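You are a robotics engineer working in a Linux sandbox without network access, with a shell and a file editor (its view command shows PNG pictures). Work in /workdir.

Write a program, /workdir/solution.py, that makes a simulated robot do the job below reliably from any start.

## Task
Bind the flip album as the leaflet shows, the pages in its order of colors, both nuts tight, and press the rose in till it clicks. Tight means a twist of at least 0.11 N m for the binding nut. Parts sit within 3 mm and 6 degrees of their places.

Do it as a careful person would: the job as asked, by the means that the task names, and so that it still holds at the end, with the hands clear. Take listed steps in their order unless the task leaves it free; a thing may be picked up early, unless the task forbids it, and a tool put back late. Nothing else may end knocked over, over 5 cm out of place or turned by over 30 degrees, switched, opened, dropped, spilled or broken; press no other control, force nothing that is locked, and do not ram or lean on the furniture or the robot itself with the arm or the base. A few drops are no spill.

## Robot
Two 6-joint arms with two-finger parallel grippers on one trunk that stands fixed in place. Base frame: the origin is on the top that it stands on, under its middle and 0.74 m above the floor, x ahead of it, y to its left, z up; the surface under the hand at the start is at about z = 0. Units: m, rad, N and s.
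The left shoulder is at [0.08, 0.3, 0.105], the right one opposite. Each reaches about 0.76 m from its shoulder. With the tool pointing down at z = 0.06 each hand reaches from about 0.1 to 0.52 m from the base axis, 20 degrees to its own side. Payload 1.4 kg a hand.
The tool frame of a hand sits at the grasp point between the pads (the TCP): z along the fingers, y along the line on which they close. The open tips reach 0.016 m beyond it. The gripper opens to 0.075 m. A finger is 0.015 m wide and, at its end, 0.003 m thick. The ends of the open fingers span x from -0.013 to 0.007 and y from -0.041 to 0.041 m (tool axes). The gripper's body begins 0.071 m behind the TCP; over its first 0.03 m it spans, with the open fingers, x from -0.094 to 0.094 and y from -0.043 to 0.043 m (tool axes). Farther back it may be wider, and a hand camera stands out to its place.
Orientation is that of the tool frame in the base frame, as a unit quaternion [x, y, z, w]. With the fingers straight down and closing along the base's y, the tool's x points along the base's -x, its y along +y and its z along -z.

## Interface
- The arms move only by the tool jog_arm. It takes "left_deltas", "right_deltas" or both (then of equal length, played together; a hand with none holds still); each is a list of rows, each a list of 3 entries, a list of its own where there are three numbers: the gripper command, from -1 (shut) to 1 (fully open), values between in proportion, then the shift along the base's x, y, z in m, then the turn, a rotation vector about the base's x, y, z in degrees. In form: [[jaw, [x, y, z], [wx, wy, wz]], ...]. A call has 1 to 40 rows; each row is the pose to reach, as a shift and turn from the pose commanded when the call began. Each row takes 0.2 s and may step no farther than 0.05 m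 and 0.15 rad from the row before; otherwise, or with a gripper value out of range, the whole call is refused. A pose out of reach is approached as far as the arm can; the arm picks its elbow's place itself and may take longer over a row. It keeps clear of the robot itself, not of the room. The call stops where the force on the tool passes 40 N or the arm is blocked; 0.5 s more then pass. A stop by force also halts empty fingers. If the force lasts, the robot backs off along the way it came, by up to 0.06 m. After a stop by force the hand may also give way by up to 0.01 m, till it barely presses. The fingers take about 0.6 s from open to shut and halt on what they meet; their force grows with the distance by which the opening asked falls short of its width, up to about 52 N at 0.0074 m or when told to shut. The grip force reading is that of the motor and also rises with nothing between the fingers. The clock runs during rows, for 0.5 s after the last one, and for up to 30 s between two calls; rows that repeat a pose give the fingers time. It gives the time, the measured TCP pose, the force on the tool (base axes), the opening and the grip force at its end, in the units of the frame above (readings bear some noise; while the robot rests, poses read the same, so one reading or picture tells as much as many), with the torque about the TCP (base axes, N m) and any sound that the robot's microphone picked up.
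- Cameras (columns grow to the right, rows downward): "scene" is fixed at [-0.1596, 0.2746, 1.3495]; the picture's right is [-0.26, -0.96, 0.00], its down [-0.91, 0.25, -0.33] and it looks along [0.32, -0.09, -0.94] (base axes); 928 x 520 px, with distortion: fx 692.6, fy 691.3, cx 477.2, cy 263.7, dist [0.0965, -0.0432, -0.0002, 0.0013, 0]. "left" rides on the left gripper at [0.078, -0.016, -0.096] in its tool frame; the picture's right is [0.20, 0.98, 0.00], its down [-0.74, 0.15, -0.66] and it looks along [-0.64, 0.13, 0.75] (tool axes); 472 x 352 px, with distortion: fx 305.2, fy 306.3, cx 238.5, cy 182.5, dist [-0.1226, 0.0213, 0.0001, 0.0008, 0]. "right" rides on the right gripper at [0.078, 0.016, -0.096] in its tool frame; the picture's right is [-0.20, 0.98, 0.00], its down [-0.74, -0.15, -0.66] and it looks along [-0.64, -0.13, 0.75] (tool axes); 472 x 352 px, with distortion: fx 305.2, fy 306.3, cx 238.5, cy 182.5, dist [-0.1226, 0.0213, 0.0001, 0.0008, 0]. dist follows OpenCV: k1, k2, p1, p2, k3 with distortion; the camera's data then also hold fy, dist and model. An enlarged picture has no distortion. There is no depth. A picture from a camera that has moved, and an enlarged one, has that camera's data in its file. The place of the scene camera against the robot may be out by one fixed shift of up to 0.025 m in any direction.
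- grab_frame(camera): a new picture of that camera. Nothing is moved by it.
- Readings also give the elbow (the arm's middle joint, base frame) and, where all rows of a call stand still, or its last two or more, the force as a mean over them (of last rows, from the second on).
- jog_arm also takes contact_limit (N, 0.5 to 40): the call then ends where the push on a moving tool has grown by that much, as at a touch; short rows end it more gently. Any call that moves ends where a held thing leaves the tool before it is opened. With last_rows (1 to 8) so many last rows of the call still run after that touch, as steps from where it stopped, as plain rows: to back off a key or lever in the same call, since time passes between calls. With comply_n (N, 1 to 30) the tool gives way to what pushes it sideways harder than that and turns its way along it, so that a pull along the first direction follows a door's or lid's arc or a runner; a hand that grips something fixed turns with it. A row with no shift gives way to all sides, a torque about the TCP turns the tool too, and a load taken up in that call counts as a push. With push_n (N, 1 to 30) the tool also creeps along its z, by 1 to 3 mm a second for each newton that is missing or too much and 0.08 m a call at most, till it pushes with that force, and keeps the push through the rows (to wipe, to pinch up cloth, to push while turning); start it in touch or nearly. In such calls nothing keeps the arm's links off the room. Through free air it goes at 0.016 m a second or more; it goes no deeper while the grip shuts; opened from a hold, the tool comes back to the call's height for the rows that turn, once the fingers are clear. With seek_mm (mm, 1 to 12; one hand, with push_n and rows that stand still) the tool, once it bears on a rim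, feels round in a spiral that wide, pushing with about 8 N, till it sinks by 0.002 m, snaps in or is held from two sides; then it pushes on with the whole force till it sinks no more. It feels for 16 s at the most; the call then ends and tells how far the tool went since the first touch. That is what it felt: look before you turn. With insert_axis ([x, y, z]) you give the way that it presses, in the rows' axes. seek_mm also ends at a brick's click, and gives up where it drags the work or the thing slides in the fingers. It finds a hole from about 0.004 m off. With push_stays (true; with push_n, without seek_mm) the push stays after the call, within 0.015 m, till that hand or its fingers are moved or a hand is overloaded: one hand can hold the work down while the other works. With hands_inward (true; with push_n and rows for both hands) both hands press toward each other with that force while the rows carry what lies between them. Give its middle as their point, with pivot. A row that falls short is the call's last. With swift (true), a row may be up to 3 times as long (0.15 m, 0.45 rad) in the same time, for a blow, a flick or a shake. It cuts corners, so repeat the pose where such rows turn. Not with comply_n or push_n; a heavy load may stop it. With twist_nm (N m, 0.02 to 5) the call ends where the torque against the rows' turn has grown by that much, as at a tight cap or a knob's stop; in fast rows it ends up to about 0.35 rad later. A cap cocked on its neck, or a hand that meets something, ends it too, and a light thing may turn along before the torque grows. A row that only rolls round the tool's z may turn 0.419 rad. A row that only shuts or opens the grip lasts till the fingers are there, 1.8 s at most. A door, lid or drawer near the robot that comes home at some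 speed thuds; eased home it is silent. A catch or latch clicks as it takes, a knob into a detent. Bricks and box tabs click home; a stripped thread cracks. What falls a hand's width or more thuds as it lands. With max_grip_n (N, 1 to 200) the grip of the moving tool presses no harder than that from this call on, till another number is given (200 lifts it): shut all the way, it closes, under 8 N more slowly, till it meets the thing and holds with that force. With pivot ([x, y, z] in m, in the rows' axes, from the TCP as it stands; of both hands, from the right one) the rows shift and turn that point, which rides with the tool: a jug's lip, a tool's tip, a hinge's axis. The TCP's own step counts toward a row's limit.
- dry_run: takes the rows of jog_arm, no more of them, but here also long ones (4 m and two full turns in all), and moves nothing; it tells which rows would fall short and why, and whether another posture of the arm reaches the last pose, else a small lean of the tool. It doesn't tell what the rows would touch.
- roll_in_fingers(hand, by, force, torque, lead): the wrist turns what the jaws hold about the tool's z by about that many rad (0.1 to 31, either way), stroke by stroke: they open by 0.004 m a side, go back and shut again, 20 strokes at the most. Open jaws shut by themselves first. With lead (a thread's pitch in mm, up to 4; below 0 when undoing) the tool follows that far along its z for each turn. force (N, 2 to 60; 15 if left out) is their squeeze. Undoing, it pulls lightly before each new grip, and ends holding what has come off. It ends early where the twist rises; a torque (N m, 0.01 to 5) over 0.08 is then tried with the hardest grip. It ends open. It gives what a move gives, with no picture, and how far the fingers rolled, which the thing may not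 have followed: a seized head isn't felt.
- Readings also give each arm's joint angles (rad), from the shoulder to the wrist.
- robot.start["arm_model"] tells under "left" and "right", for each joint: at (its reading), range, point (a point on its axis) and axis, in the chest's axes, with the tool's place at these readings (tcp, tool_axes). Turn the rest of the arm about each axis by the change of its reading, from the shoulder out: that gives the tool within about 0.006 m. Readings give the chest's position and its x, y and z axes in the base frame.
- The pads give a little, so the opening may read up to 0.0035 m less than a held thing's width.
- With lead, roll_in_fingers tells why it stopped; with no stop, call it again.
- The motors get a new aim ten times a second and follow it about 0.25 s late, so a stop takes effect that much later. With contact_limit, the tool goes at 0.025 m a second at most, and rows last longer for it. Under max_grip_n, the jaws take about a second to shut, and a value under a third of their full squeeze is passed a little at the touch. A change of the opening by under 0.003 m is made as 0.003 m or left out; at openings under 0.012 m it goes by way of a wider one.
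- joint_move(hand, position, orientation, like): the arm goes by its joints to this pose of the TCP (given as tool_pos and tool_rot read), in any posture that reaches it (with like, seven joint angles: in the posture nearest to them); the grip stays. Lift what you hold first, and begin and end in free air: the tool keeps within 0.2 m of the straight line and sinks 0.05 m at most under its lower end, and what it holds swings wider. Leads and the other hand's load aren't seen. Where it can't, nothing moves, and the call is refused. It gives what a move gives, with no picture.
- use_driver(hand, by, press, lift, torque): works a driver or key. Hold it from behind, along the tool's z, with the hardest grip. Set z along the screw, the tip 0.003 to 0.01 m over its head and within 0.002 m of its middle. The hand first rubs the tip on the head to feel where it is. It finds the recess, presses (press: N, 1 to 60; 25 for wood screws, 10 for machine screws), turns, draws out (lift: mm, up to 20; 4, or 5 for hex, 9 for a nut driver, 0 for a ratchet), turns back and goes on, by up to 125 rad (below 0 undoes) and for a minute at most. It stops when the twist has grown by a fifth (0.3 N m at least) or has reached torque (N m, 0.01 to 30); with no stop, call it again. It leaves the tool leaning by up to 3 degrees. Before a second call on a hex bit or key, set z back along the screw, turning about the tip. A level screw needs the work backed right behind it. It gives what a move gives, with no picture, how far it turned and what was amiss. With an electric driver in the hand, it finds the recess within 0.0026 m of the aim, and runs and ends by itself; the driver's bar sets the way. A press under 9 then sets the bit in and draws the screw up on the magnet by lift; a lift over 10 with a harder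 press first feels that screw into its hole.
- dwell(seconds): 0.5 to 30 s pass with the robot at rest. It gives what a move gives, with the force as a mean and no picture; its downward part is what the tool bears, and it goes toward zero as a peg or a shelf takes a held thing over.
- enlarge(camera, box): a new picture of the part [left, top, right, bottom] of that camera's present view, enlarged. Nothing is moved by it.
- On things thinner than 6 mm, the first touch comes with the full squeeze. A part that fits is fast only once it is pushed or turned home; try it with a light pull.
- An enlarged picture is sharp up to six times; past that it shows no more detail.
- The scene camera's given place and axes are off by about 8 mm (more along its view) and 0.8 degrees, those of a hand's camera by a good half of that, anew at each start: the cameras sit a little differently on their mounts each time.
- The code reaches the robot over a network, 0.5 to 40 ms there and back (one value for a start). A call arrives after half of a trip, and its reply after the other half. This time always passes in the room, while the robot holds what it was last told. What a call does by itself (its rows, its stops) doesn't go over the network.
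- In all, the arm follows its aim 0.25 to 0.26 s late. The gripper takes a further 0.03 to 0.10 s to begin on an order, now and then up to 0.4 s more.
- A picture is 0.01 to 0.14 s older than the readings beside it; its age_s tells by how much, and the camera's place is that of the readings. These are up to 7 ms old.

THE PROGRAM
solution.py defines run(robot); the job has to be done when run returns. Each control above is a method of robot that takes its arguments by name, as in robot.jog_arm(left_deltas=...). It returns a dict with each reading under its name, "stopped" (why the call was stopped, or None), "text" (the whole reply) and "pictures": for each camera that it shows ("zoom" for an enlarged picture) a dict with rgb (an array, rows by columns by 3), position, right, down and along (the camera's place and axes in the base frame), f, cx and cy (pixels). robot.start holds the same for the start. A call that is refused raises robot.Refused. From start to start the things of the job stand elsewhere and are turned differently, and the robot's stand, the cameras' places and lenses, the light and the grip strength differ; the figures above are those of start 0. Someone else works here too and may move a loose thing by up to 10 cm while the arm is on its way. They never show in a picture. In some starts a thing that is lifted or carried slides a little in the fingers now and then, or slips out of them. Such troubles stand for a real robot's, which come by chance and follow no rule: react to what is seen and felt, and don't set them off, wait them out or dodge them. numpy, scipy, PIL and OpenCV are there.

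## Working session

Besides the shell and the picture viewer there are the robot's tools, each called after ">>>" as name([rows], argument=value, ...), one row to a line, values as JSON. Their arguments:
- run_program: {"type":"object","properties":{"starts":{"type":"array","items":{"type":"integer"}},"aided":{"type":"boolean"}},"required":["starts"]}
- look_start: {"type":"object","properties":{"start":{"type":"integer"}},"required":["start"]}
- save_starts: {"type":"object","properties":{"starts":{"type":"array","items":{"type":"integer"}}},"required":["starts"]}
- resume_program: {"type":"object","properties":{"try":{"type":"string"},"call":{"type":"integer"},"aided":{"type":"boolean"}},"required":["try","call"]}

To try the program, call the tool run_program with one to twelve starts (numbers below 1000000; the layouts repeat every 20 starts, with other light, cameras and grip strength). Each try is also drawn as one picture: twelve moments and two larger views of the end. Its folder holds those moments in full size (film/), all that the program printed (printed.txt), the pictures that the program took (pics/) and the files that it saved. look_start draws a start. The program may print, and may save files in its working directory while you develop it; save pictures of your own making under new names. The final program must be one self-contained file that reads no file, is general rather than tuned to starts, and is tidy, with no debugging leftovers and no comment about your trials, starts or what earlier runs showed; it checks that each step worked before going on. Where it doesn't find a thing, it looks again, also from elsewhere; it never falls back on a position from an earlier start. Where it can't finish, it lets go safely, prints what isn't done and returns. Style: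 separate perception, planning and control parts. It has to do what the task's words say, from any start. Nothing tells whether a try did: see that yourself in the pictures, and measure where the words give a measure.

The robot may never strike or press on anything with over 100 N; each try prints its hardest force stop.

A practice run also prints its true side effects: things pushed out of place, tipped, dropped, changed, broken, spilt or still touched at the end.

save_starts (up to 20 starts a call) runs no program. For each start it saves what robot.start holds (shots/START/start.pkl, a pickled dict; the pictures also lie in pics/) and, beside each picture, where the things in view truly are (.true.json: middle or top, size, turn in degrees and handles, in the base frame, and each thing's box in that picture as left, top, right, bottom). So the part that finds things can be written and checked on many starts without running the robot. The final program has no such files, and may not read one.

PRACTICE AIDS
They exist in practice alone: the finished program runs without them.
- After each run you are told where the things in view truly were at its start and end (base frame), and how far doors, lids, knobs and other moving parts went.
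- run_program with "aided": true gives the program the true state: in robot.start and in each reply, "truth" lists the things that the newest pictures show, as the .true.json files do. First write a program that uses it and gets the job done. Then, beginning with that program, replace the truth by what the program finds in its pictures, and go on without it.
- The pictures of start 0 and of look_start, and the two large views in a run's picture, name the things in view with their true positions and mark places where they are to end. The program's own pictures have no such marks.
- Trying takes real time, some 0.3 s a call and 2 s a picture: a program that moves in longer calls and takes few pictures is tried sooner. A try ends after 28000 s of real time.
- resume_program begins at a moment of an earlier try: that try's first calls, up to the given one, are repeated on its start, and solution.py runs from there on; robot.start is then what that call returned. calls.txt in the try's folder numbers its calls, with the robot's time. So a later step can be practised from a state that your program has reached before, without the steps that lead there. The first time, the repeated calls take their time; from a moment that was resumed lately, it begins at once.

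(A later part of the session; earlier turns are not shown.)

```bash
cd /workdir && cat src/a_geometry.py src/b_parts.py src/b_robot.py
```

```text
"""Binds the flip album: stacks spacers, pages and cover on the posts, tightens both nuts, presses the rose in.

Parts of this file: geometry, part models, perception, calibration, planning, control, the job.
Poses are 4 x 4 matrices in metres. The world frame has the table top at z = 0.
"""
import copy
import functools
import weakref

import cv2
import numpy as np
from scipy.spatial.transform import Rotation

# ---------------------------------------------------------------------------------------------- geometry

MM = 1e-3
DEG = np.pi / 180
EX, EY, EZ = np.eye(3)


def turn(vector):
    return cv2.Rodrigues(np.asarray(vector, float))[0]


def turn_vector(rotation):
    axis = np.array([rotation[2, 1] - rotation[1, 2], rotation[0, 2] - rotation[2, 0], rotation[1, 0] - rotation[0, 1]])
    cosine, sine = (np.trace(rotation) - 1) / 2, np.sqrt(axis @ axis) / 2
    if cosine < -0.99:
        return Rotation.from_matrix(rotation).as_rotvec()
    return axis / 2 * (np.arctan2(sine, cosine) / sine if sine > 1e-9 else 1.0)


def pose(rotation=None, position=(0, 0, 0)):
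    result = np.eye(4)
    if rotation is not None:
        result[:3, :3] = rotation
    result[:3, 3] = position
    return result


def flat_pose(x, y, z, yaw):
    return pose(turn(EZ * yaw), (x, y, z))


def inverse(p):
    return pose(p[:3, :3].T, -p[:3, :3].T @ p[:3, 3])


def apply(p, points):
    return np.asarray(points, float) @ p[:3, :3].T + p[:3, 3]


def shifted(p, offset):
    return pose(p[:3, :3], p[:3, 3] + offset)


def raised(p, height):
    return shifted(p, EZ * height)


def pose_from(vector):
    return pose(turn(vector[3:]), vector[:3])


def pose_vector(p):
    return np.r_[p[:3, 3], turn_vector(p[:3, :3])]


def between(a, b, part):
    rotation = turn(turn_vector(b[:3, :3] @ a[:3, :3].T) * part) @ a[:3, :3]
    return pose(rotation, a[:3, 3] + (b[:3, 3] - a[:3, 3]) * part)


def gap_between(a, b, lever=0.04):
    gap = pose_vector(inverse(a) @ b)
    return length(np.r_[gap[:3], gap[3:] * lever])


def nearest_rotation(matrix):
    u, _, vt = np.linalg.svd(matrix)
    return u @ vt


def yaw_of(p):
    return np.arctan2(p[1, 0], p[0, 0])


def tilt_of(p):
    return np.arccos(np.clip(p[2, 2], -1, 1))


def levelled(p, z=None):
    return flat_pose(p[0, 3], p[1, 3], p[2, 3] if z is None else z, yaw_of(p))


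def wrap(angle):
    return (angle + np.pi) % (2 * np.pi) - np.pi


def unit(vector):
    return vector / (np.linalg.norm(vector, axis=-1, keepdims=True) + 1e-12)


def length(vector):
    return float(np.linalg.norm(vector))


def skew(v):
    return np.array([[0, -v[2], v[1]], [v[2], 0, -v[0]], [-v[1], v[0], 0]])


def adjoint(p):
    """Carries a small motion (shift, turn) from the frame p to the frame that p is given in."""
    result = np.zeros((6, 6))
    result[:3, :3] = result[3:, 3:] = p[:3, :3]
    result[:3, 3:] = skew(p[:3, 3]) @ p[:3, :3]
    return result


def pose_information(*spreads):
    return np.diag(1 / np.square(spreads))


# ------------------------------------------------------------------------------------------- part models
# A board's frame lies in the middle of its underside: x along it, y toward its spine, z up.

MAT_TOP = 6 * MM
REST_TOP = 15 * MM
HALF_LENGTH = 65 * MM
HOLE_X = 45 * MM
HOLE_Y = 20 * MM
POST_TOP = 53 * MM
ROSE_HOLE = np.array([40, -10, 4]) * MM
POST_THREAD = np.array([(2.5, 43.5), (2.5, 51.5), (1.35, 53), (0, 53)]) * MM
TAB_Y = {"pink": 16, "yellow": 7.25, "green": -1.5, "blue": -10.25, "purple": -19}


class Edges:
    """Groups of points on the edges of a board, each with the direction in which the board's own colour lies."""

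    def __init__(self, groups):
        rows = np.vstack(groups)
        self.points = rows[:, :3] * MM
        self.inward = np.c_[rows[:, 3:5], np.zeros(len(rows))]
        self.wall = rows[:, 5] * MM
        self.on_print = rows[:, 6] > 0
        self.group = np.concatenate([np.full(len(group), index) for index, group in enumerate(groups)])
        self.weight = np.sqrt(15 / np.bincount(self.group))[self.group] * np.where(self.on_print, 0.6, 1.0)

    @staticmethod
    def line(a, b, z, inward, wall=0.0, on_print=False):
        a, b = np.array(a, float), np.array(b, float)
        count = max(6, int(length(b - a) / 2.5))
        along = (np.arange(count)[:, None] + 0.5) / count
        return np.c_[a + (b - a) * along, np.tile([z, *inward, wall, on_print], (count, 1))]

    @staticmethod
    def box(x0, x1, y0, y1, z, corner, colour_inside=True, **more):
        s = 1 if colour_inside else -1
        return [Edges.line((x0 + corner, y0), (x1 - corner, y0), z, (0, s), **more),
                Edges.line((x0 + corner, y1), (x1 - corner, y1), z, (0, -s), **more),
                Edges.line((x0, y0 + corner), (x0, y1 - corner), z, (s, 0), **more),
                Edges.line((x1, y0 + corner), (x1, y1 - corner), z, (-s, 0), **more)]

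    @staticmethod
    def hole(x, y, radius, z):
        angle = np.arange(14) * 2 * np.pi / 14
        out = np.c_[np.cos(angle), np.sin(angle)]
        return [np.c_[out * radius + (x, y), np.full(14, z), out, np.zeros((14, 2))]]


def patch(xs, ys, z):
    return np.array([(x, y, z) for x in xs for y in ys], float).reshape(-1, 3) * MM


class Board:
    """A flat part: cover, page or spacer. Sizes are given in mm.

    Besides its edges it has points that show its colour and, on a cover, points that lie on light paper.
    """

    def __init__(self, name, colour, half_width, thickness, panel=0.0):
        self.name, self.colour = name, colour
        self.half_width, self.thickness, self.height = half_width * MM, thickness * MM, (thickness + panel) * MM
        self.hole_y = 0.0 if name == "spacer" else HOLE_Y
        top = thickness + panel + 0.5
        groups = Edges.box(-65, 65, -half_width, half_width, thickness, 1.5 if name == "spacer" else 5, wall=thickness)
        self.coloured, self.light = patch(range(-30, 31, 10), [self.hole_y / MM], thickness), patch([], [], 0)
        if name != "back":
            groups += Edges.hole(-45, self.hole_y / MM, 2.9, thickness) + Edges.hole(45, self.hole_y / MM, 2.9, thickness)
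        if name in TAB_Y:
            groups[3] = groups[3][np.abs(groups[3][:, 1] - TAB_Y[name]) > 7.5]
            groups += Edges.box(-54.3, 54.3, -21.95, 6.3, top, 2, on_print=True)
            groups += Edges.box(-56, 56, -23.8, 8.05, top, 2, False, wall=panel, on_print=True)
            self.coloured = np.vstack([self.coloured, patch((-20, -17, 17, 20), (-17, -14, -2, 1), top)])
        elif name == "back":
            groups += Edges.box(-56, 56, -23.8, 8.05, top, 2, False, wall=panel, on_print=True)
            self.light = patch((-52, -20, -17, 17, 20, 52), (-18, 2), top)
        elif name == "front":
            groups += Edges.hole(40, -10, 3.2, thickness)
            groups += Edges.box(-57.1, 19.1, -20.05, 2.15, top, 3, False, on_print=True)
            self.coloured = np.vstack([self.coloured, patch((25, 57), (-18, -8, 2), thickness)])
            self.light = patch(range(-50, 15, 9), (-18, 0), top)
        self.edges = Edges(groups)
        self.bounds = np.array([(-65, -half_width, 0), (73 if name in TAB_Y else 65, half_width, thickness + panel)]) * MM

    def corners(self, margin=0.0):
        x, y = HALF_LENGTH + margin, self.half_width + margin
        return np.array([(sx * x, sy * y, z) for z in (0, self.thickness) for sx in (-1, 1) for sy in (-1, 1)])

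    def match(self, view, seen, reach, place=None, hidden=None):
        return match_board(view, self, seen, reach, place, hidden)

    def is_clear(self, view, seen, fit):
        return fit.share > 0.8 and fit.count > 60 and fit.spread < 1.0 * MM and looks_right(view, self, seen)

    def find(self, view):
        for height in (0.012, 0.04):
            fits = find_boards(view, [self.name], 3, height)
            if fits:
                return [fit.seen for fit in fits]
        return []

    def holes(self):
        return np.array([(x, self.hole_y, 0) for x in (-HOLE_X, HOLE_X)])


BOARDS = {board.name: board for board in (
    Board("back", "red", 28, 4, 4), Board("front", "red", 28, 4), Board("spacer", "wood", 8, 4),
    Board("purple", "purple", 28, 3), Board("pink", "red", 28, 3, 4),
    *(Board(name, name, 28, 3, 4) for name in ("yellow", "green", "blue")))}


# ------------------------------------------------------------------------------------------- robot model

FULL_OPENING = 75 * MM
TIP = 16 * MM
TIP_HALF_WIDTH = 6.5 * MM
POINTING_DOWN = np.diag([-1.0, 1, -1])
# The outline of the finger on the +y side in the tool's frame, with y counted from its pad.
FINGER_OUTLINE = np.array([(8, 22.1, -50), (7.6, 6.8, -12.1), (6.7, 2.5, 16), (6.7, 0, 16), (-6.4, -0.3, 16),
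                           (-53.9, 2.2, -38)]) * MM
# Cross sections of a finger: z, x from, x to, y from, y to.
FINGER_SECTIONS = np.array([(16, -6.5, 6.7, 0, 2.6), (-12, -31, 7.6, 0, 7), (-53, -60, 8, 2, 25),
                            (-72, -60, 8, 2, 25)]) * MM
PALM = np.array([(x, y, z) for x in (-60, 8) for y in (-75, 75) for z in (-80, -67)]) * MM


def on_finger(points, side, opening):
    return (points + EY * opening / 2) * (1, side, 1)


def section_corners(sections):
    return np.array([(x, y, z) for z, x0, x1, y0, y1 in sections for x in (x0, x1) for y in (y0, y1)])


@functools.lru_cache(maxsize=64)
def hand_points(opening):
    """Points on the fingers, the gripper's body and the camera, in the tool's frame."""
    heights = np.array([16, 12, 7, 0, -8, -18, -30, -42, -56]) * MM
    sections = np.stack([np.interp(-heights, -FINGER_SECTIONS[:, 0], column) for column in FINGER_SECTIONS.T], 1)
    finger = np.array([(x, y, z) for z, x0, x1, y0, y1 in sections
                       for x in np.linspace(x0, x1, 2 + int((x1 - x0) / 0.012)) for y in (y0, y1)])
    body = np.array([(x, y, z) for x in (-85, -55, -25, 10) for y in (-50, 0, 50) for z in (-71, -130)]) * MM
    camera = np.array([(x, y, z) for x in (55, 100) for y in (-38, 0, 38) for z in (-80, -125)]) * MM
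    return np.vstack([on_finger(finger, -1, opening), on_finger(finger, 1, opening), body, camera])


def hand_rotation(heading, tilt=0.0):
    """Fingers down, camera looking toward the heading; with a tilt the fingers point that way, too."""
    return turn(EZ * heading) @ turn(-EY * tilt) @ POINTING_DOWN


class Chain:
    """An arm's kinematics as its readings have it."""

    USED = [0, 1, 3, 4, 5, 6]
    LINK_MASSES = np.array([1.4, 1.0, 0.4, 0.4, 0.7])

    def __init__(self, start, side):
        model, chest = start["arm_model"][side], np.array(start["chest position"])
        self.rest = np.array(model["at"])[self.USED]
        self.low, self.high = np.array(model["range"])[self.USED].T
        self.points = np.array(model["point"])[self.USED] + chest
        self.axes = unit(np.array(model["axis"])[self.USED])
        self.tool = pose(nearest_rotation(np.array(model["tool_axes"]).T), np.array(model["tcp"]) + chest)
        self.screws = np.zeros((6, 4, 4))
        for screw, axis, point in zip(self.screws, self.axes, self.points):
            screw[:3, :3], screw[:3, 3] = skew(axis), np.cross(point, axis)

    def frames(self, joints):
        """The tool's pose, and a point on each joint's axis with its direction."""
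        angles = (joints - self.rest)[:, None, None]
        links = np.eye(4) + np.sin(angles) * self.screws + (1 - np.cos(angles)) * (self.screws @ self.screws)
        for index in range(1, 6):
            links[index] = links[index - 1] @ links[index]
        points = np.einsum("jab,jb->ja", links[:, :3, :3], self.points) + links[:, :3, 3]
        return links[5] @ self.tool, points, np.einsum("jab,jb->ja", links[:, :3, :3], self.axes)

    def hand(self, joints):
        return self.frames(joints)[0]

    def weight_torques(self, joints):
        tool, p, axes = self.frames(joints)
        centres = np.array([(p[1] + p[2]) / 2, (p[2] + p[3]) / 2, p[3], p[4], (p[5] + tool[:3, 3]) / 2])
        carried = (np.arange(5) >= np.arange(6)[:, None] - 1) * self.LINK_MASSES
        levers = carried @ centres - carried.sum(1)[:, None] * p
        return 9.8 * (levers[:, 0] * axes[:, 1] - levers[:, 1] * axes[:, 0])

    def margin(self, joints):
        return float(np.minimum(joints - self.low, self.high - joints).min())

    def nearest(self, goal, joints, lever=0.1, spare=0.03):
        """The joint angles that bring the hand nearest to a goal, and by how much it misses.

        The lever turns errors of rotation into lengths; a short one lets the hand lean to get there.
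        """
        weights, low, high = np.repeat([1.0, lever], 3), self.low + spare, self.high - spare
        joints = np.clip(joints, low, high)
        for _ in range(40):
            hand, points, axes = self.frames(joints)
            error = weights * np.r_[goal[:3, 3] - hand[:3, 3], turn_vector(goal[:3, :3] @ hand[:3, :3].T)]
            slopes = np.c_[np.cross(axes, hand[:3, 3] - points), axes].T * weights[:, None]
            damping = np.eye(6) * (1e-9 + 0.002 * length(error) * lever)
            step = np.linalg.solve(slopes.T @ slopes + damping, slopes.T @ error)
            slopes[:, ((joints <= low) & (step < 0)) | ((joints >= high) & (step > 0))] = 0
            step = np.linalg.solve(slopes.T @ slopes + damping, slopes.T @ error)
            if np.abs(step).max() < 2e-5:
                break
            joints = np.clip(joints + step * min(1.0, 0.4 / np.abs(step).max()), low, high)
        return joints, length(error)

    def solve(self, goal, spare=0.03):
        """The joint angles for a pose of the hand, or None."""
        seed = np.array([-self.bearing(goal[:3, 3]), 0.2, 1.8, 1.0, np.pi / 2, 0.0])
        seed[5] = wrap(yaw_of(goal) - yaw_of(self.hand(seed)))
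        joints, miss = self.nearest(goal, seed, spare=spare)
        return joints if miss < 0.3 * MM else None

    def bearing(self, point):
        return np.arctan2(point[1] - self.points[0, 1], point[0] - self.points[0, 0])

    def radius(self, point):
        return length(point[:2] - self.points[0, :2])

    def around(self, radius, bearing, z=0.0):
        return np.array([*(self.points[0, :2] + radius * np.array([np.cos(bearing), np.sin(bearing)])), z])


class CalibratedChain(Chain):
    """The arm as it truly stands: base, joint zeros, sag under its own weight and hand are all a little off."""

    USUAL = np.r_[np.zeros(12), np.repeat([0.04, 1.15], 3) * DEG, 0, 0, 1.5 * MM, np.zeros(3)]
    SPREAD = np.r_[np.repeat([5 * MM, 0.7 * DEG], 3), np.repeat([1.2, 2.5], 3) * DEG,
                   np.repeat([0.03, 0.3], 3) * DEG, np.repeat([1.2 * MM, 0.4 * DEG], 3)]

    def __init__(self, start, side):
        super().__init__(start, side)
        self.plain = Chain(start, side)
        self.adopt(self.USUAL)

    def adopt(self, errors):
        self.errors = errors
        self.base, self.flange = pose_from(errors[:6]), pose_from(errors[18:])

    def frames(self, joints):
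        sag = self.errors[12:18] * self.plain.weight_torques(joints)
        tool, points, axes = self.plain.frames(joints + self.errors[6:12] + sag)
        return self.base @ tool @ self.flange, apply(self.base, points), axes @ self.base[:3, :3].T

    def sensitivity(self, joints):
        """The hand's pose, and its small motion in the world for a change of each of the errors."""
        hand, points, axes = self.frames(joints)
        screws = np.c_[np.cross(points, axes), axes].T
        return hand, np.hstack([np.eye(6), screws, screws * self.plain.weight_torques(joints), adjoint(hand)])
```

```bash
cd /workdir && cat src/c_view.py src/d_boards.py src/d_turned.py
```

```text
# -------------------------------------------------------------------------------------------- perception

# Hue with its spread in degrees, least saturation, least chroma.
COLOURS = {"red": (350, 24, 0.22, 0.07), "yellow": (49, 11, 0.40, 0.16),
           "green": (110, 38, 0.20, 0.08), "blue": (213, 16, 0.29, 0.13), "purple": (275, 26, 0.22, 0.08),
           "wood": (32, 11, 0.32, 0.11), "brass": (41, 13, 0.48, 0.08)}


def hue_saturation_value(colours):
    hsv = cv2.cvtColor(np.asarray(colours, np.float32).reshape(1, -1, 3) / 255, cv2.COLOR_RGB2HSV)
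    return np.moveaxis(hsv.reshape(np.shape(colours)), -1, 0)


def ramp(values, middle, width):
    return np.clip((values - middle) / width + 0.5, 0, 1)


def colour_score(colours, name):
    hue, spread, saturation, chroma = COLOURS[name]
    h, s, v = hue_saturation_value(colours)
    off = np.abs((h - hue + 180) % 360 - 180)
    return ramp(-off, -spread, 0.6 * spread) * ramp(s, saturation, 0.1) * ramp(s * v, chroma, 0.6 * chroma)


class View:
    """One picture with its lens, the camera's pose in the world and a mask of what the hand hides."""

    def __init__(self, picture, camera=None):
        self.rgb = np.ascontiguousarray(picture["rgb"])
        self.image = self.rgb.astype(np.float32)
        self.height, self.width = self.rgb.shape[:2]
        self.focal = np.array([picture["f"], picture.get("fy", picture["f"])], float)
        self.centre = np.array([picture["cx"], picture["cy"]], float)
        self.dist = np.array(picture.get("dist", np.zeros(5)), float)
        axes = nearest_rotation(np.array([picture["right"], picture["down"], picture["along"]], float).T)
        self.reported = pose(axes, picture["position"])
        self.camera = self.reported if camera is None else camera
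        self.hidden = np.zeros((self.height, self.width), np.uint8)
        self.joints, self.opening = None, FULL_OPENING

    def pixels(self, points):
        """Projects points given in the camera's frame."""
        depth = np.maximum(points[..., 2], 1e-3)
        x, y = points[..., 0] / depth, points[..., 1] / depth
        k1, k2, p1, p2, k3 = self.dist
        r2 = np.minimum(x * x + y * y, 1.6)
        gain = 1 + r2 * (k1 + r2 * (k2 + r2 * k3))
        bent = np.stack([x * gain + 2 * p1 * x * y + p2 * (r2 + 2 * x * x),
                         y * gain + p1 * (r2 + 2 * y * y) + 2 * p2 * x * y], -1)
        return bent * self.focal + self.centre

    def project(self, points):
        return self.pixels(apply(inverse(self.camera), points))

    def rays(self, pixels):
        """Unit rays in the camera's frame."""
        lens = np.array([[self.focal[0], 0, self.centre[0]], [0, self.focal[1], self.centre[1]], [0, 0, 1]])
        flat = cv2.undistortPoints(np.asarray(pixels, float).reshape(-1, 1, 2), lens, self.dist)[:, 0]
        return unit(np.c_[flat, np.ones(len(flat))])

    def on_plane(self, pixels, z):
        rays = self.rays(pixels) @ self.camera[:3, :3].T
        return self.camera[:3, 3] + rays * ((z - self.camera[2, 3]) / np.minimum(rays[:, 2], -1e-3))[:, None]

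    def sample(self, pixels, image=None):
        image = self.image if image is None else image
        grid = pixels.reshape(len(pixels), -1, 2).astype(np.float32)
        values = cv2.remap(image, grid[..., 0], grid[..., 1], cv2.INTER_LINEAR, borderMode=cv2.BORDER_REPLICATE)
        return values.reshape(pixels.shape[:-1] + image.shape[2:])

    def shows(self, pixels, border=4, hidden=None):
        hidden = self.hidden if hidden is None else hidden
        u, v = pixels[..., 0], pixels[..., 1]
        inside = (u > border) & (u < self.width - 1 - border) & (v > border) & (v < self.height - 1 - border)
        return inside & (hidden[np.clip(v, 0, self.height - 1).astype(int), np.clip(u, 0, self.width - 1).astype(int)] == 0)

    def hide(self, points, margin=3, mask=None):
        """Masks the convex hull of points given in the camera's frame."""
        mask = self.hidden if mask is None else mask
        hull = cv2.convexHull(np.clip(self.pixels(points), -4000, 4000).round().astype(np.int32))
        cv2.fillConvexPoly(mask, hull, 1)
        cv2.polylines(mask, [hull], True, 1, 2 * margin + 1)

    def hide_fingers(self, mount):
        self.hidden[:] = 0
        pieces = [on_finger(section_corners(FINGER_SECTIONS[index:index + 2]), side, self.opening)
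                  for index in range(len(FINGER_SECTIONS) - 1) for side in (-1, 1)]
        for piece in pieces + [PALM]:
            self.hide(apply(inverse(mount), piece))


def edge_profiles(view, pixels, normals, reach):
    """Colours across edges in steps of half a pixel, from 3 pixels before the reach to 3 beyond it."""
    steps = np.arange(-reach - 3, reach + 3.01, 0.5)
    along = np.c_[-normals[:, 1], normals[:, 0]]
    grid = (pixels[:, None, None] + steps[None, :, None, None] * normals[:, None, None]
            + np.array([-1, 0, 1])[None, None, :, None] * along[:, None, None])
    return view.sample(grid).mean(2)


def strongest_edges(profiles, likeness, reach):
    """Offset and strength of the clearest step in each profile that has the wanted colour just before it."""
    slope = np.linalg.norm(profiles[:, 2:] - profiles[:, :-2], axis=2)
    offsets = np.arange(-reach, reach + 0.01, 0.5)
    step = slope[:, 5:-5]
    score = (np.minimum(step, 30) + 0.02 * step) * likeness[:, 3:-9] * np.exp(-0.5 * (offsets / reach) ** 2)
    rows, best = np.arange(len(score))[:, None], score.argmax(1) + 5
    for _ in range(2):
        best = np.clip(best + slope[rows, best[:, None] + [-1, 0, 1]].argmax(1) - 1, 3, slope.shape[1] - 4)
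    peak = slope[rows, best[:, None] + np.arange(-3, 4)]
    peak = np.maximum(peak - 0.5 * peak[:, 3:4], 0)
    return (best - 5) * 0.5 - reach + peak @ (np.arange(-3, 4) * 0.5) / (peak.sum(1) + 1e-6), score.max(1)


def colour_likeness(colours, wanted):
    """Near 1 for the wanted colour, also in shade."""
    ratio = np.log(colours + 12) - np.log(wanted + 12)
    shade = ratio.mean(-1)
    return np.exp(-((ratio - shade[..., None]) ** 2).sum(-1) / 0.22 ** 2 - (shade / 0.7) ** 2)


class Matches:
    """Model points with the picture edges found for them. Points of one edge form a group."""

    def __init__(self, points, targets, normals, weights, expected, groups=None):
        self.points, self.targets, self.normals = points, targets, normals
        self.weights, self.expected = weights, expected
        self.groups = np.zeros(len(points), int) if groups is None else groups

    @staticmethod
    def joined(many):
        fields = [np.concatenate([getattr(part, field) for part in many])
                  for field in ("points", "targets", "normals", "weights", "expected")]
        return Matches(*fields, np.concatenate([part.groups + 20 * index for index, part in enumerate(many)]))

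    def errors(self, view, seen):
        return ((self.targets - view.pixels(apply(seen, self.points))) * self.normals).sum(1)

    def slopes(self, view, seen):
        """How each error falls with a small shift and turn of the model in its own frame."""
        moved = view.pixels(apply(seen, self.points + np.vstack([np.zeros(3), np.eye(3) * 1e-5])[:, None]))
        shift = ((moved[1:] - moved[0]) * self.normals).sum(2).T / 1e-5
        return np.c_[shift, np.cross(self.points, shift)]


def match_board(view, board, seen, reach, place=None, hidden=None):
    """Looks for the edges of a board that lies at place within a model which the camera sees at seen."""
    place = np.eye(4) if place is None else place
    edges, where = board.edges, seen @ place
    toward = inverse(where)[:3, 3] - edges.points
    pixels, ahead, inside, foot = view.pixels(apply(where, edges.points + np.stack(
        [0 * edges.inward, np.cross(EZ, edges.inward) * 1e-4, edges.inward * 1e-4, -np.outer(edges.wall, EZ)])))
    normals = unit(ahead - pixels)[:, ::-1] * (-1, 1)
    normals *= -np.sign(((inside - pixels) * normals).sum(1))[:, None]
    wall_width = ((foot - pixels) * normals).sum(1) * np.where(edges.on_print, -1, 1)
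    expected = (view.shows(pixels, hidden=hidden) & (toward[:, 2] > 0.15 * np.linalg.norm(toward, axis=1))
                & ~(edges.on_print & (wall_width > 0.5)))
    colours = view.sample((pixels - normals * (reach / 2 + 2.5))[:, None])[:, 0]
    plain = expected & ~edges.on_print & (colour_score(colours, board.colour) > 0.3)
    weights, offsets = np.zeros((2, len(pixels)))
    if plain.sum() >= 6:
        profiles = edge_profiles(view, pixels, normals, reach)
        offsets, strength = strongest_edges(profiles, colour_likeness(profiles, np.median(colours[plain], 0)), reach)
        weights = edges.weight * np.where(wall_width > 0.5, 0.3, 1.0) * (expected & (strength > 2.5))
    return Matches(apply(place, edges.points), pixels + normals * offsets[:, None], normals, weights, expected, edges.group)


class Fit:
    """A model's pose in the camera's frame, with how well the picture bears it out."""

    def __init__(self, view, seen, matches, model):
        self.view, self.seen, self.matches, self.model = view, seen, matches, model
        self.errors = matches.errors(view, seen)
        self.good = (matches.weights > 0) & (np.abs(self.errors) < 0.9)
        self.count = int(self.good.sum())
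        self.extent = self.count / len(self.good)
        shown = np.bincount(matches.groups, matches.expected)
        found = np.bincount(matches.groups, self.good)
        self.share = float((found / np.maximum(shown, 8)).sum() / max(np.minimum(shown / 8, 1).sum(), 1))
        slopes = matches.slopes(view, seen)
        self.information = slopes.T @ (slopes * (matches.weights * self.good)[:, None]) / EDGE_NOISE ** 2
        flat = np.ix_([0, 1, 5], [0, 1, 5])
        self.spread = float(np.sqrt(np.linalg.inv((self.information + LOOSE_PRIOR)[flat]).diagonal() @ [1, 1, 0.05 ** 2]))

    @property
    def world(self):
        return self.view.camera @ self.seen


EDGE_NOISE = 0.7
LOOSE_PRIOR = pose_information(0.03, 0.03, 0.03, 0.15, 0.15, 0.3)


def fit_edges(view, match, seen, reaches, prior=None, information=LOOSE_PRIOR, model=None):
    """Moves a model till its edges lie on those in the picture. match(seen, reach) finds the edges."""
    prior = seen if prior is None else prior
    for reach in reaches:
        matches = match(seen, reach)
        if not matches.weights.any():
            break
        for scale in (reach, 0.6 * reach, 0.4 * reach):
            errors, slopes = matches.errors(view, seen), matches.slopes(view, seen)
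            weights = matches.weights / (1 + (errors / scale) ** 2) ** 2 / EDGE_NOISE ** 2
            pull = slopes.T @ (weights * errors) + information @ pose_vector(inverse(seen) @ prior)
            seen = seen @ pose_from(np.linalg.solve(slopes.T @ (slopes * weights[:, None]) + information, pull))
    return Fit(view, seen, matches, model)


def fit_board(view, board, seen, reaches=(8, 5, 3, 2), **prior):
    return fit_edges(view, lambda at, reach: match_board(view, board, at, reach), seen, reaches, model=board, **prior)


def finger_edges(view, seen, opening):
    """Points on the outline of both fingers, with their pixels and outward normals."""
    spans = ((0.1, 0.9, 14), (0.1, 0.88, 9), (0.45, 0.55, 2), (0.25, 0.8, 4), (0.1, 0.75, 16))
    segment = np.concatenate([np.full(span[2], index) for index, span in enumerate(spans)])
    along = np.concatenate([np.linspace(*span) for span in spans])[:, None]
    steps = np.diff(FINGER_OUTLINE, axis=0)[segment]
    points, ahead = (np.vstack([on_finger(FINGER_OUTLINE[segment] + steps * (along + extra), side, opening)
                                for side in (-1, 1)]) for extra in (0, 0.01))
    pixels = view.pixels(apply(seen, points))
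    tangents = unit(view.pixels(apply(seen, ahead)) - pixels)
    return points, pixels, np.c_[tangents[:, 1], -tangents[:, 0]] * np.repeat([1, -1], len(segment))[:, None]


def locate_mount(views, given):
    """The camera's true pose on the hand, from the dark fingers before the blend of many backgrounds."""
    blend = copy.copy(views[0])
    blend.image = np.mean([view.image for view in views], 0)
    blend.hidden = np.zeros_like(blend.hidden)
    grey = np.log(blend.image.mean(2) + 10)
    points, pixels, normals = finger_edges(blend, inverse(given), blend.opening)
    shifts = np.mgrid[-14:14.1, -14:14.1, -14:14.1:2].reshape(3, -1).T * MM
    moved = blend.pixels(apply(inverse(given), points + shifts[:, None]))
    contrast = blend.sample(moved + 2 * normals, grey) - blend.sample(moved - 2 * normals, grey)

    def match(seen, reach):
        points, pixels, normals = finger_edges(blend, seen, blend.opening)
        profiles = edge_profiles(blend, pixels, normals, reach)
        darkness = profiles.mean(2).min(1, keepdims=True) + 10
        offsets, strength = strongest_edges(profiles, (darkness / (profiles.mean(2) + 10)) ** 2, reach)
        shown = blend.shows(pixels) & (pixels[:, 1] < 0.8 * blend.height)
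        return Matches(points, pixels + normals * offsets[:, None], normals, 1.0 * (shown & (strength > 2.5)), shown)

    seen = inverse(given) @ pose(None, shifts[np.minimum(contrast, 0.5).sum(1).argmax()])
    return fit_edges(blend, match, seen, (4, 3, 2), information=pose_information(*np.repeat([0.01, 0.4 * DEG], 3)))


class Plan:
    """A picture laid flat on a level plane."""

    STEP = 2 * MM
    RANGE = 0.42

    def __init__(self, view, z):
        self.view, self.z = view, z
        cells = np.arange(-self.RANGE, self.RANGE, 5 * self.STEP)
        points = self.points(view.camera[0, 3] + cells, view.camera[1, 3] + cells)
        shown = points[self.shown(points)]
        low, high = (shown.min(0) - 0.04, shown.max(0) + 0.04) if len(shown) else (np.zeros(3), np.full(3, 0.1))
        self.grid = self.points(np.arange(low[0], high[0], self.STEP), np.arange(low[1], high[1], self.STEP))
        self.known = self.shown(self.grid)
        self.colours = view.sample(view.project(self.grid))

    def points(self, xs, ys):
        x, y = np.meshgrid(xs, ys)
        return np.stack([x, y, np.full_like(x, self.z)], -1)

    def shown(self, points):
        local = apply(inverse(self.view.camera), points)
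        distance = np.linalg.norm(local, axis=-1)
        return (local[..., 2] > 0.62 * distance) & (distance < self.RANGE) & self.view.shows(self.view.pixels(local))


@functools.lru_cache(maxsize=None)
def board_stencil(half_width, degrees):
    """Weights on a plan's cells: positive on a board's rim, less so within, negative around it."""
    x, y = np.meshgrid(*[np.arange(-39, 40) * Plan.STEP] * 2)
    cosine, sine = np.cos(degrees * DEG), np.sin(degrees * DEG)
    inside = np.minimum(HALF_LENGTH - np.abs(x * cosine + y * sine), half_width - np.abs(y * cosine - x * sine))
    weights = np.where(inside > 9 * MM, 0.15, np.clip(inside / (2 * MM), -1, 1)) * (inside > -7 * MM)
    return (weights / np.abs(weights).sum()).astype(np.float32)


def board_guesses(plan, board, count):
    """Likely poses of a board by its colour and outline."""
    score = ((2 * colour_score(plan.colours, board.colour) - 1) * plan.known).astype(np.float32)
    if (score > 0).sum() < 80:
        return []
    angles = range(0, 180, 5)
    fits = np.array([cv2.filter2D(score, -1, board_stencil(board.half_width, angle), borderType=cv2.BORDER_CONSTANT)
                     for angle in angles])
    best, guesses = fits.max(0), []
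    while len(guesses) < count and best.max() > 0.33:
        cell = np.unravel_index(best.argmax(), best.shape)
        guess = flat_pose(*plan.grid[cell][:2], plan.z - board.thickness, angles[fits[(slice(None), *cell)].argmax()] * DEG)
        local = np.abs(apply(inverse(guess), plan.grid))
        best[(local[..., 0] < HALF_LENGTH) & (local[..., 1] < 2 * board.half_width + 6 * MM)] = 0
        guesses.append(guess)
    return guesses


def looks_right(view, board, seen):
    """Whether the colours within the outline are those of the board."""
    for points, wanted in ((board.coloured, True), (board.light, False)):
        pixels = view.pixels(apply(seen, points))
        pixels = pixels[view.shows(pixels)]
        if len(pixels) > 2 and np.mean((colour_score(view.sample(pixels[:, None]), board.colour) > 0.2) == wanted) < 0.65:
            return False
    return True


def lying_prior(slack):
    """How far a board on the table is taken to be from a guess; slack is for an arm not yet calibrated."""
    return pose_information(0.02, 0.02, 8 * MM * slack, 2.5 * DEG * slack, 2.5 * DEG * slack, 0.3)


def find_boards(view, names, slack=1.0, height=0.012, share=0.84):
    """Fits of those of the named boards that a picture shows clearly."""
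    plan, guesses, found = Plan(view, height + 3 * MM), {}, []
    for board in (BOARDS[name] for name in names):
        if board.colour not in guesses:
            guesses[board.colour] = board_guesses(plan, board, 6 if board.name == "spacer" else 3)
        for guess in guesses[board.colour]:
            for yaw in (0,) if board.name == "spacer" else (0, np.pi):
                seen = inverse(view.camera) @ guess @ flat_pose(0, 0, 0, yaw)
                fit = fit_board(view, board, seen, (9, 6, 4, 2.5, 2), information=lying_prior(slack))
                if (fit.share > share and fit.extent > 0.4 and fit.spread < 1.0 * MM
                        and looks_right(view, board, fit.seen) and abs(fit.world[2, 3] - height) < 0.02 * slack):
                    found.append(fit)
    kept = []
    for fit in sorted(found, key=lambda fit: -fit.share):
        if all(length(fit.world[:3, 3] - other.world[:3, 3]) > 15 * MM for other in kept):
            kept.append(fit)
    return kept


def ring(count):
    angle = np.arange(count) * 2 * np.pi / count
    return np.c_[np.cos(angle), np.sin(angle)]


def turned_points(profile, count=16):
    return np.array([(*(radius * out), z) for radius, z in profile for out in ring(count)])


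def turned_outline(profile, eye):
    """Points on the outline that a convex turned piece has from an eye, each with the outline's direction."""
    steps = np.diff(profile, axis=0)
    normals, out = unit(steps[:, ::-1] * (1, -1)), ring(32 if profile[:, 0].max() > 4 * MM else 16)
    level = normals[:, 0] * profile[:-1, 0] - normals[:, 1] * (eye[2] - profile[:-1, 1])
    facing = np.outer(normals[:, 0], out @ eye[:2]) > level[:, None]
    corner, spoke = np.nonzero(facing[:-1] != facing[1:])
    rims = profile[corner + 1]
    rows = [np.c_[rims[:, :1] * out[spoke], rims[:, 1], -out[spoke, 1], out[spoke, 0], np.zeros(len(spoke))]]
    for start, step, across, limit in zip(profile, steps, normals[:, 0] * length(eye[:2]), level):
        if abs(limit) < abs(across):
            for angle in np.arctan2(eye[1], eye[0]) + np.arccos(limit / across) * np.array([-1, 1]):
                spread = np.array([[np.cos(angle), np.sin(angle), 0], EZ])
                count = int(length(step) * length(unit(eye)[:2]) / (1.6 * MM))
                along = (np.arange(count)[:, None] + 0.5) / max(count, 1)
                rows.append(np.c_[(start + step * along) @ spread, np.tile(unit(step @ spread), (count, 1))])
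    rows = np.vstack(rows)
    return rows[:, :3], rows[:, 3:]


def match_outline(view, pieces, seen, reach, likeness, place=None, hidden=None):
    """Looks for the outline of a turned part that stands at place within a model which the camera sees at seen."""
    place = np.eye(4) if place is None else place
    where = seen @ place
    hulls = [cv2.convexHull(view.pixels(apply(where, turned_points(piece))).astype(np.float32)) for piece in pieces]
    rows = []
    for piece, own in zip(pieces, hulls):
        points, directions = turned_outline(piece, inverse(where)[:3, 3])
        pixels, ahead = view.pixels(apply(where, np.stack([points, points + directions * 1e-4])))
        normals = unit(ahead - pixels)[:, ::-1] * (-1, 1)
        normals *= np.sign(((pixels - own.mean(0)) * normals).sum(1))[:, None]
        free = [all(cv2.pointPolygonTest(hull, tuple(pixel), True) < -0.7 for hull in hulls if hull is not own) for pixel in pixels]
        rows.append(np.c_[points, pixels, normals][np.array(free, bool)])
    points, pixels, normals = np.split(np.vstack(rows), [3, 5], axis=1)
    expected = view.shows(pixels, hidden=hidden)
    offsets, strength = np.zeros((2, len(points)))
    if expected.any():
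        profiles = edge_profiles(view, pixels, normals, reach)
        offsets, strength = strongest_edges(profiles, likeness(profiles), reach)
    return Matches(apply(place, points), pixels + normals * offsets[:, None], normals, 1.0 * (expected & (strength > 2.5)), expected)


def brass_likeness(profiles):
    """High where brass gives way to something else just ahead."""
    brass = colour_score(profiles, "brass")
    return (0.15 + 0.85 * brass) * (1 - 0.7 * np.roll(brass, -7, axis=1))
```

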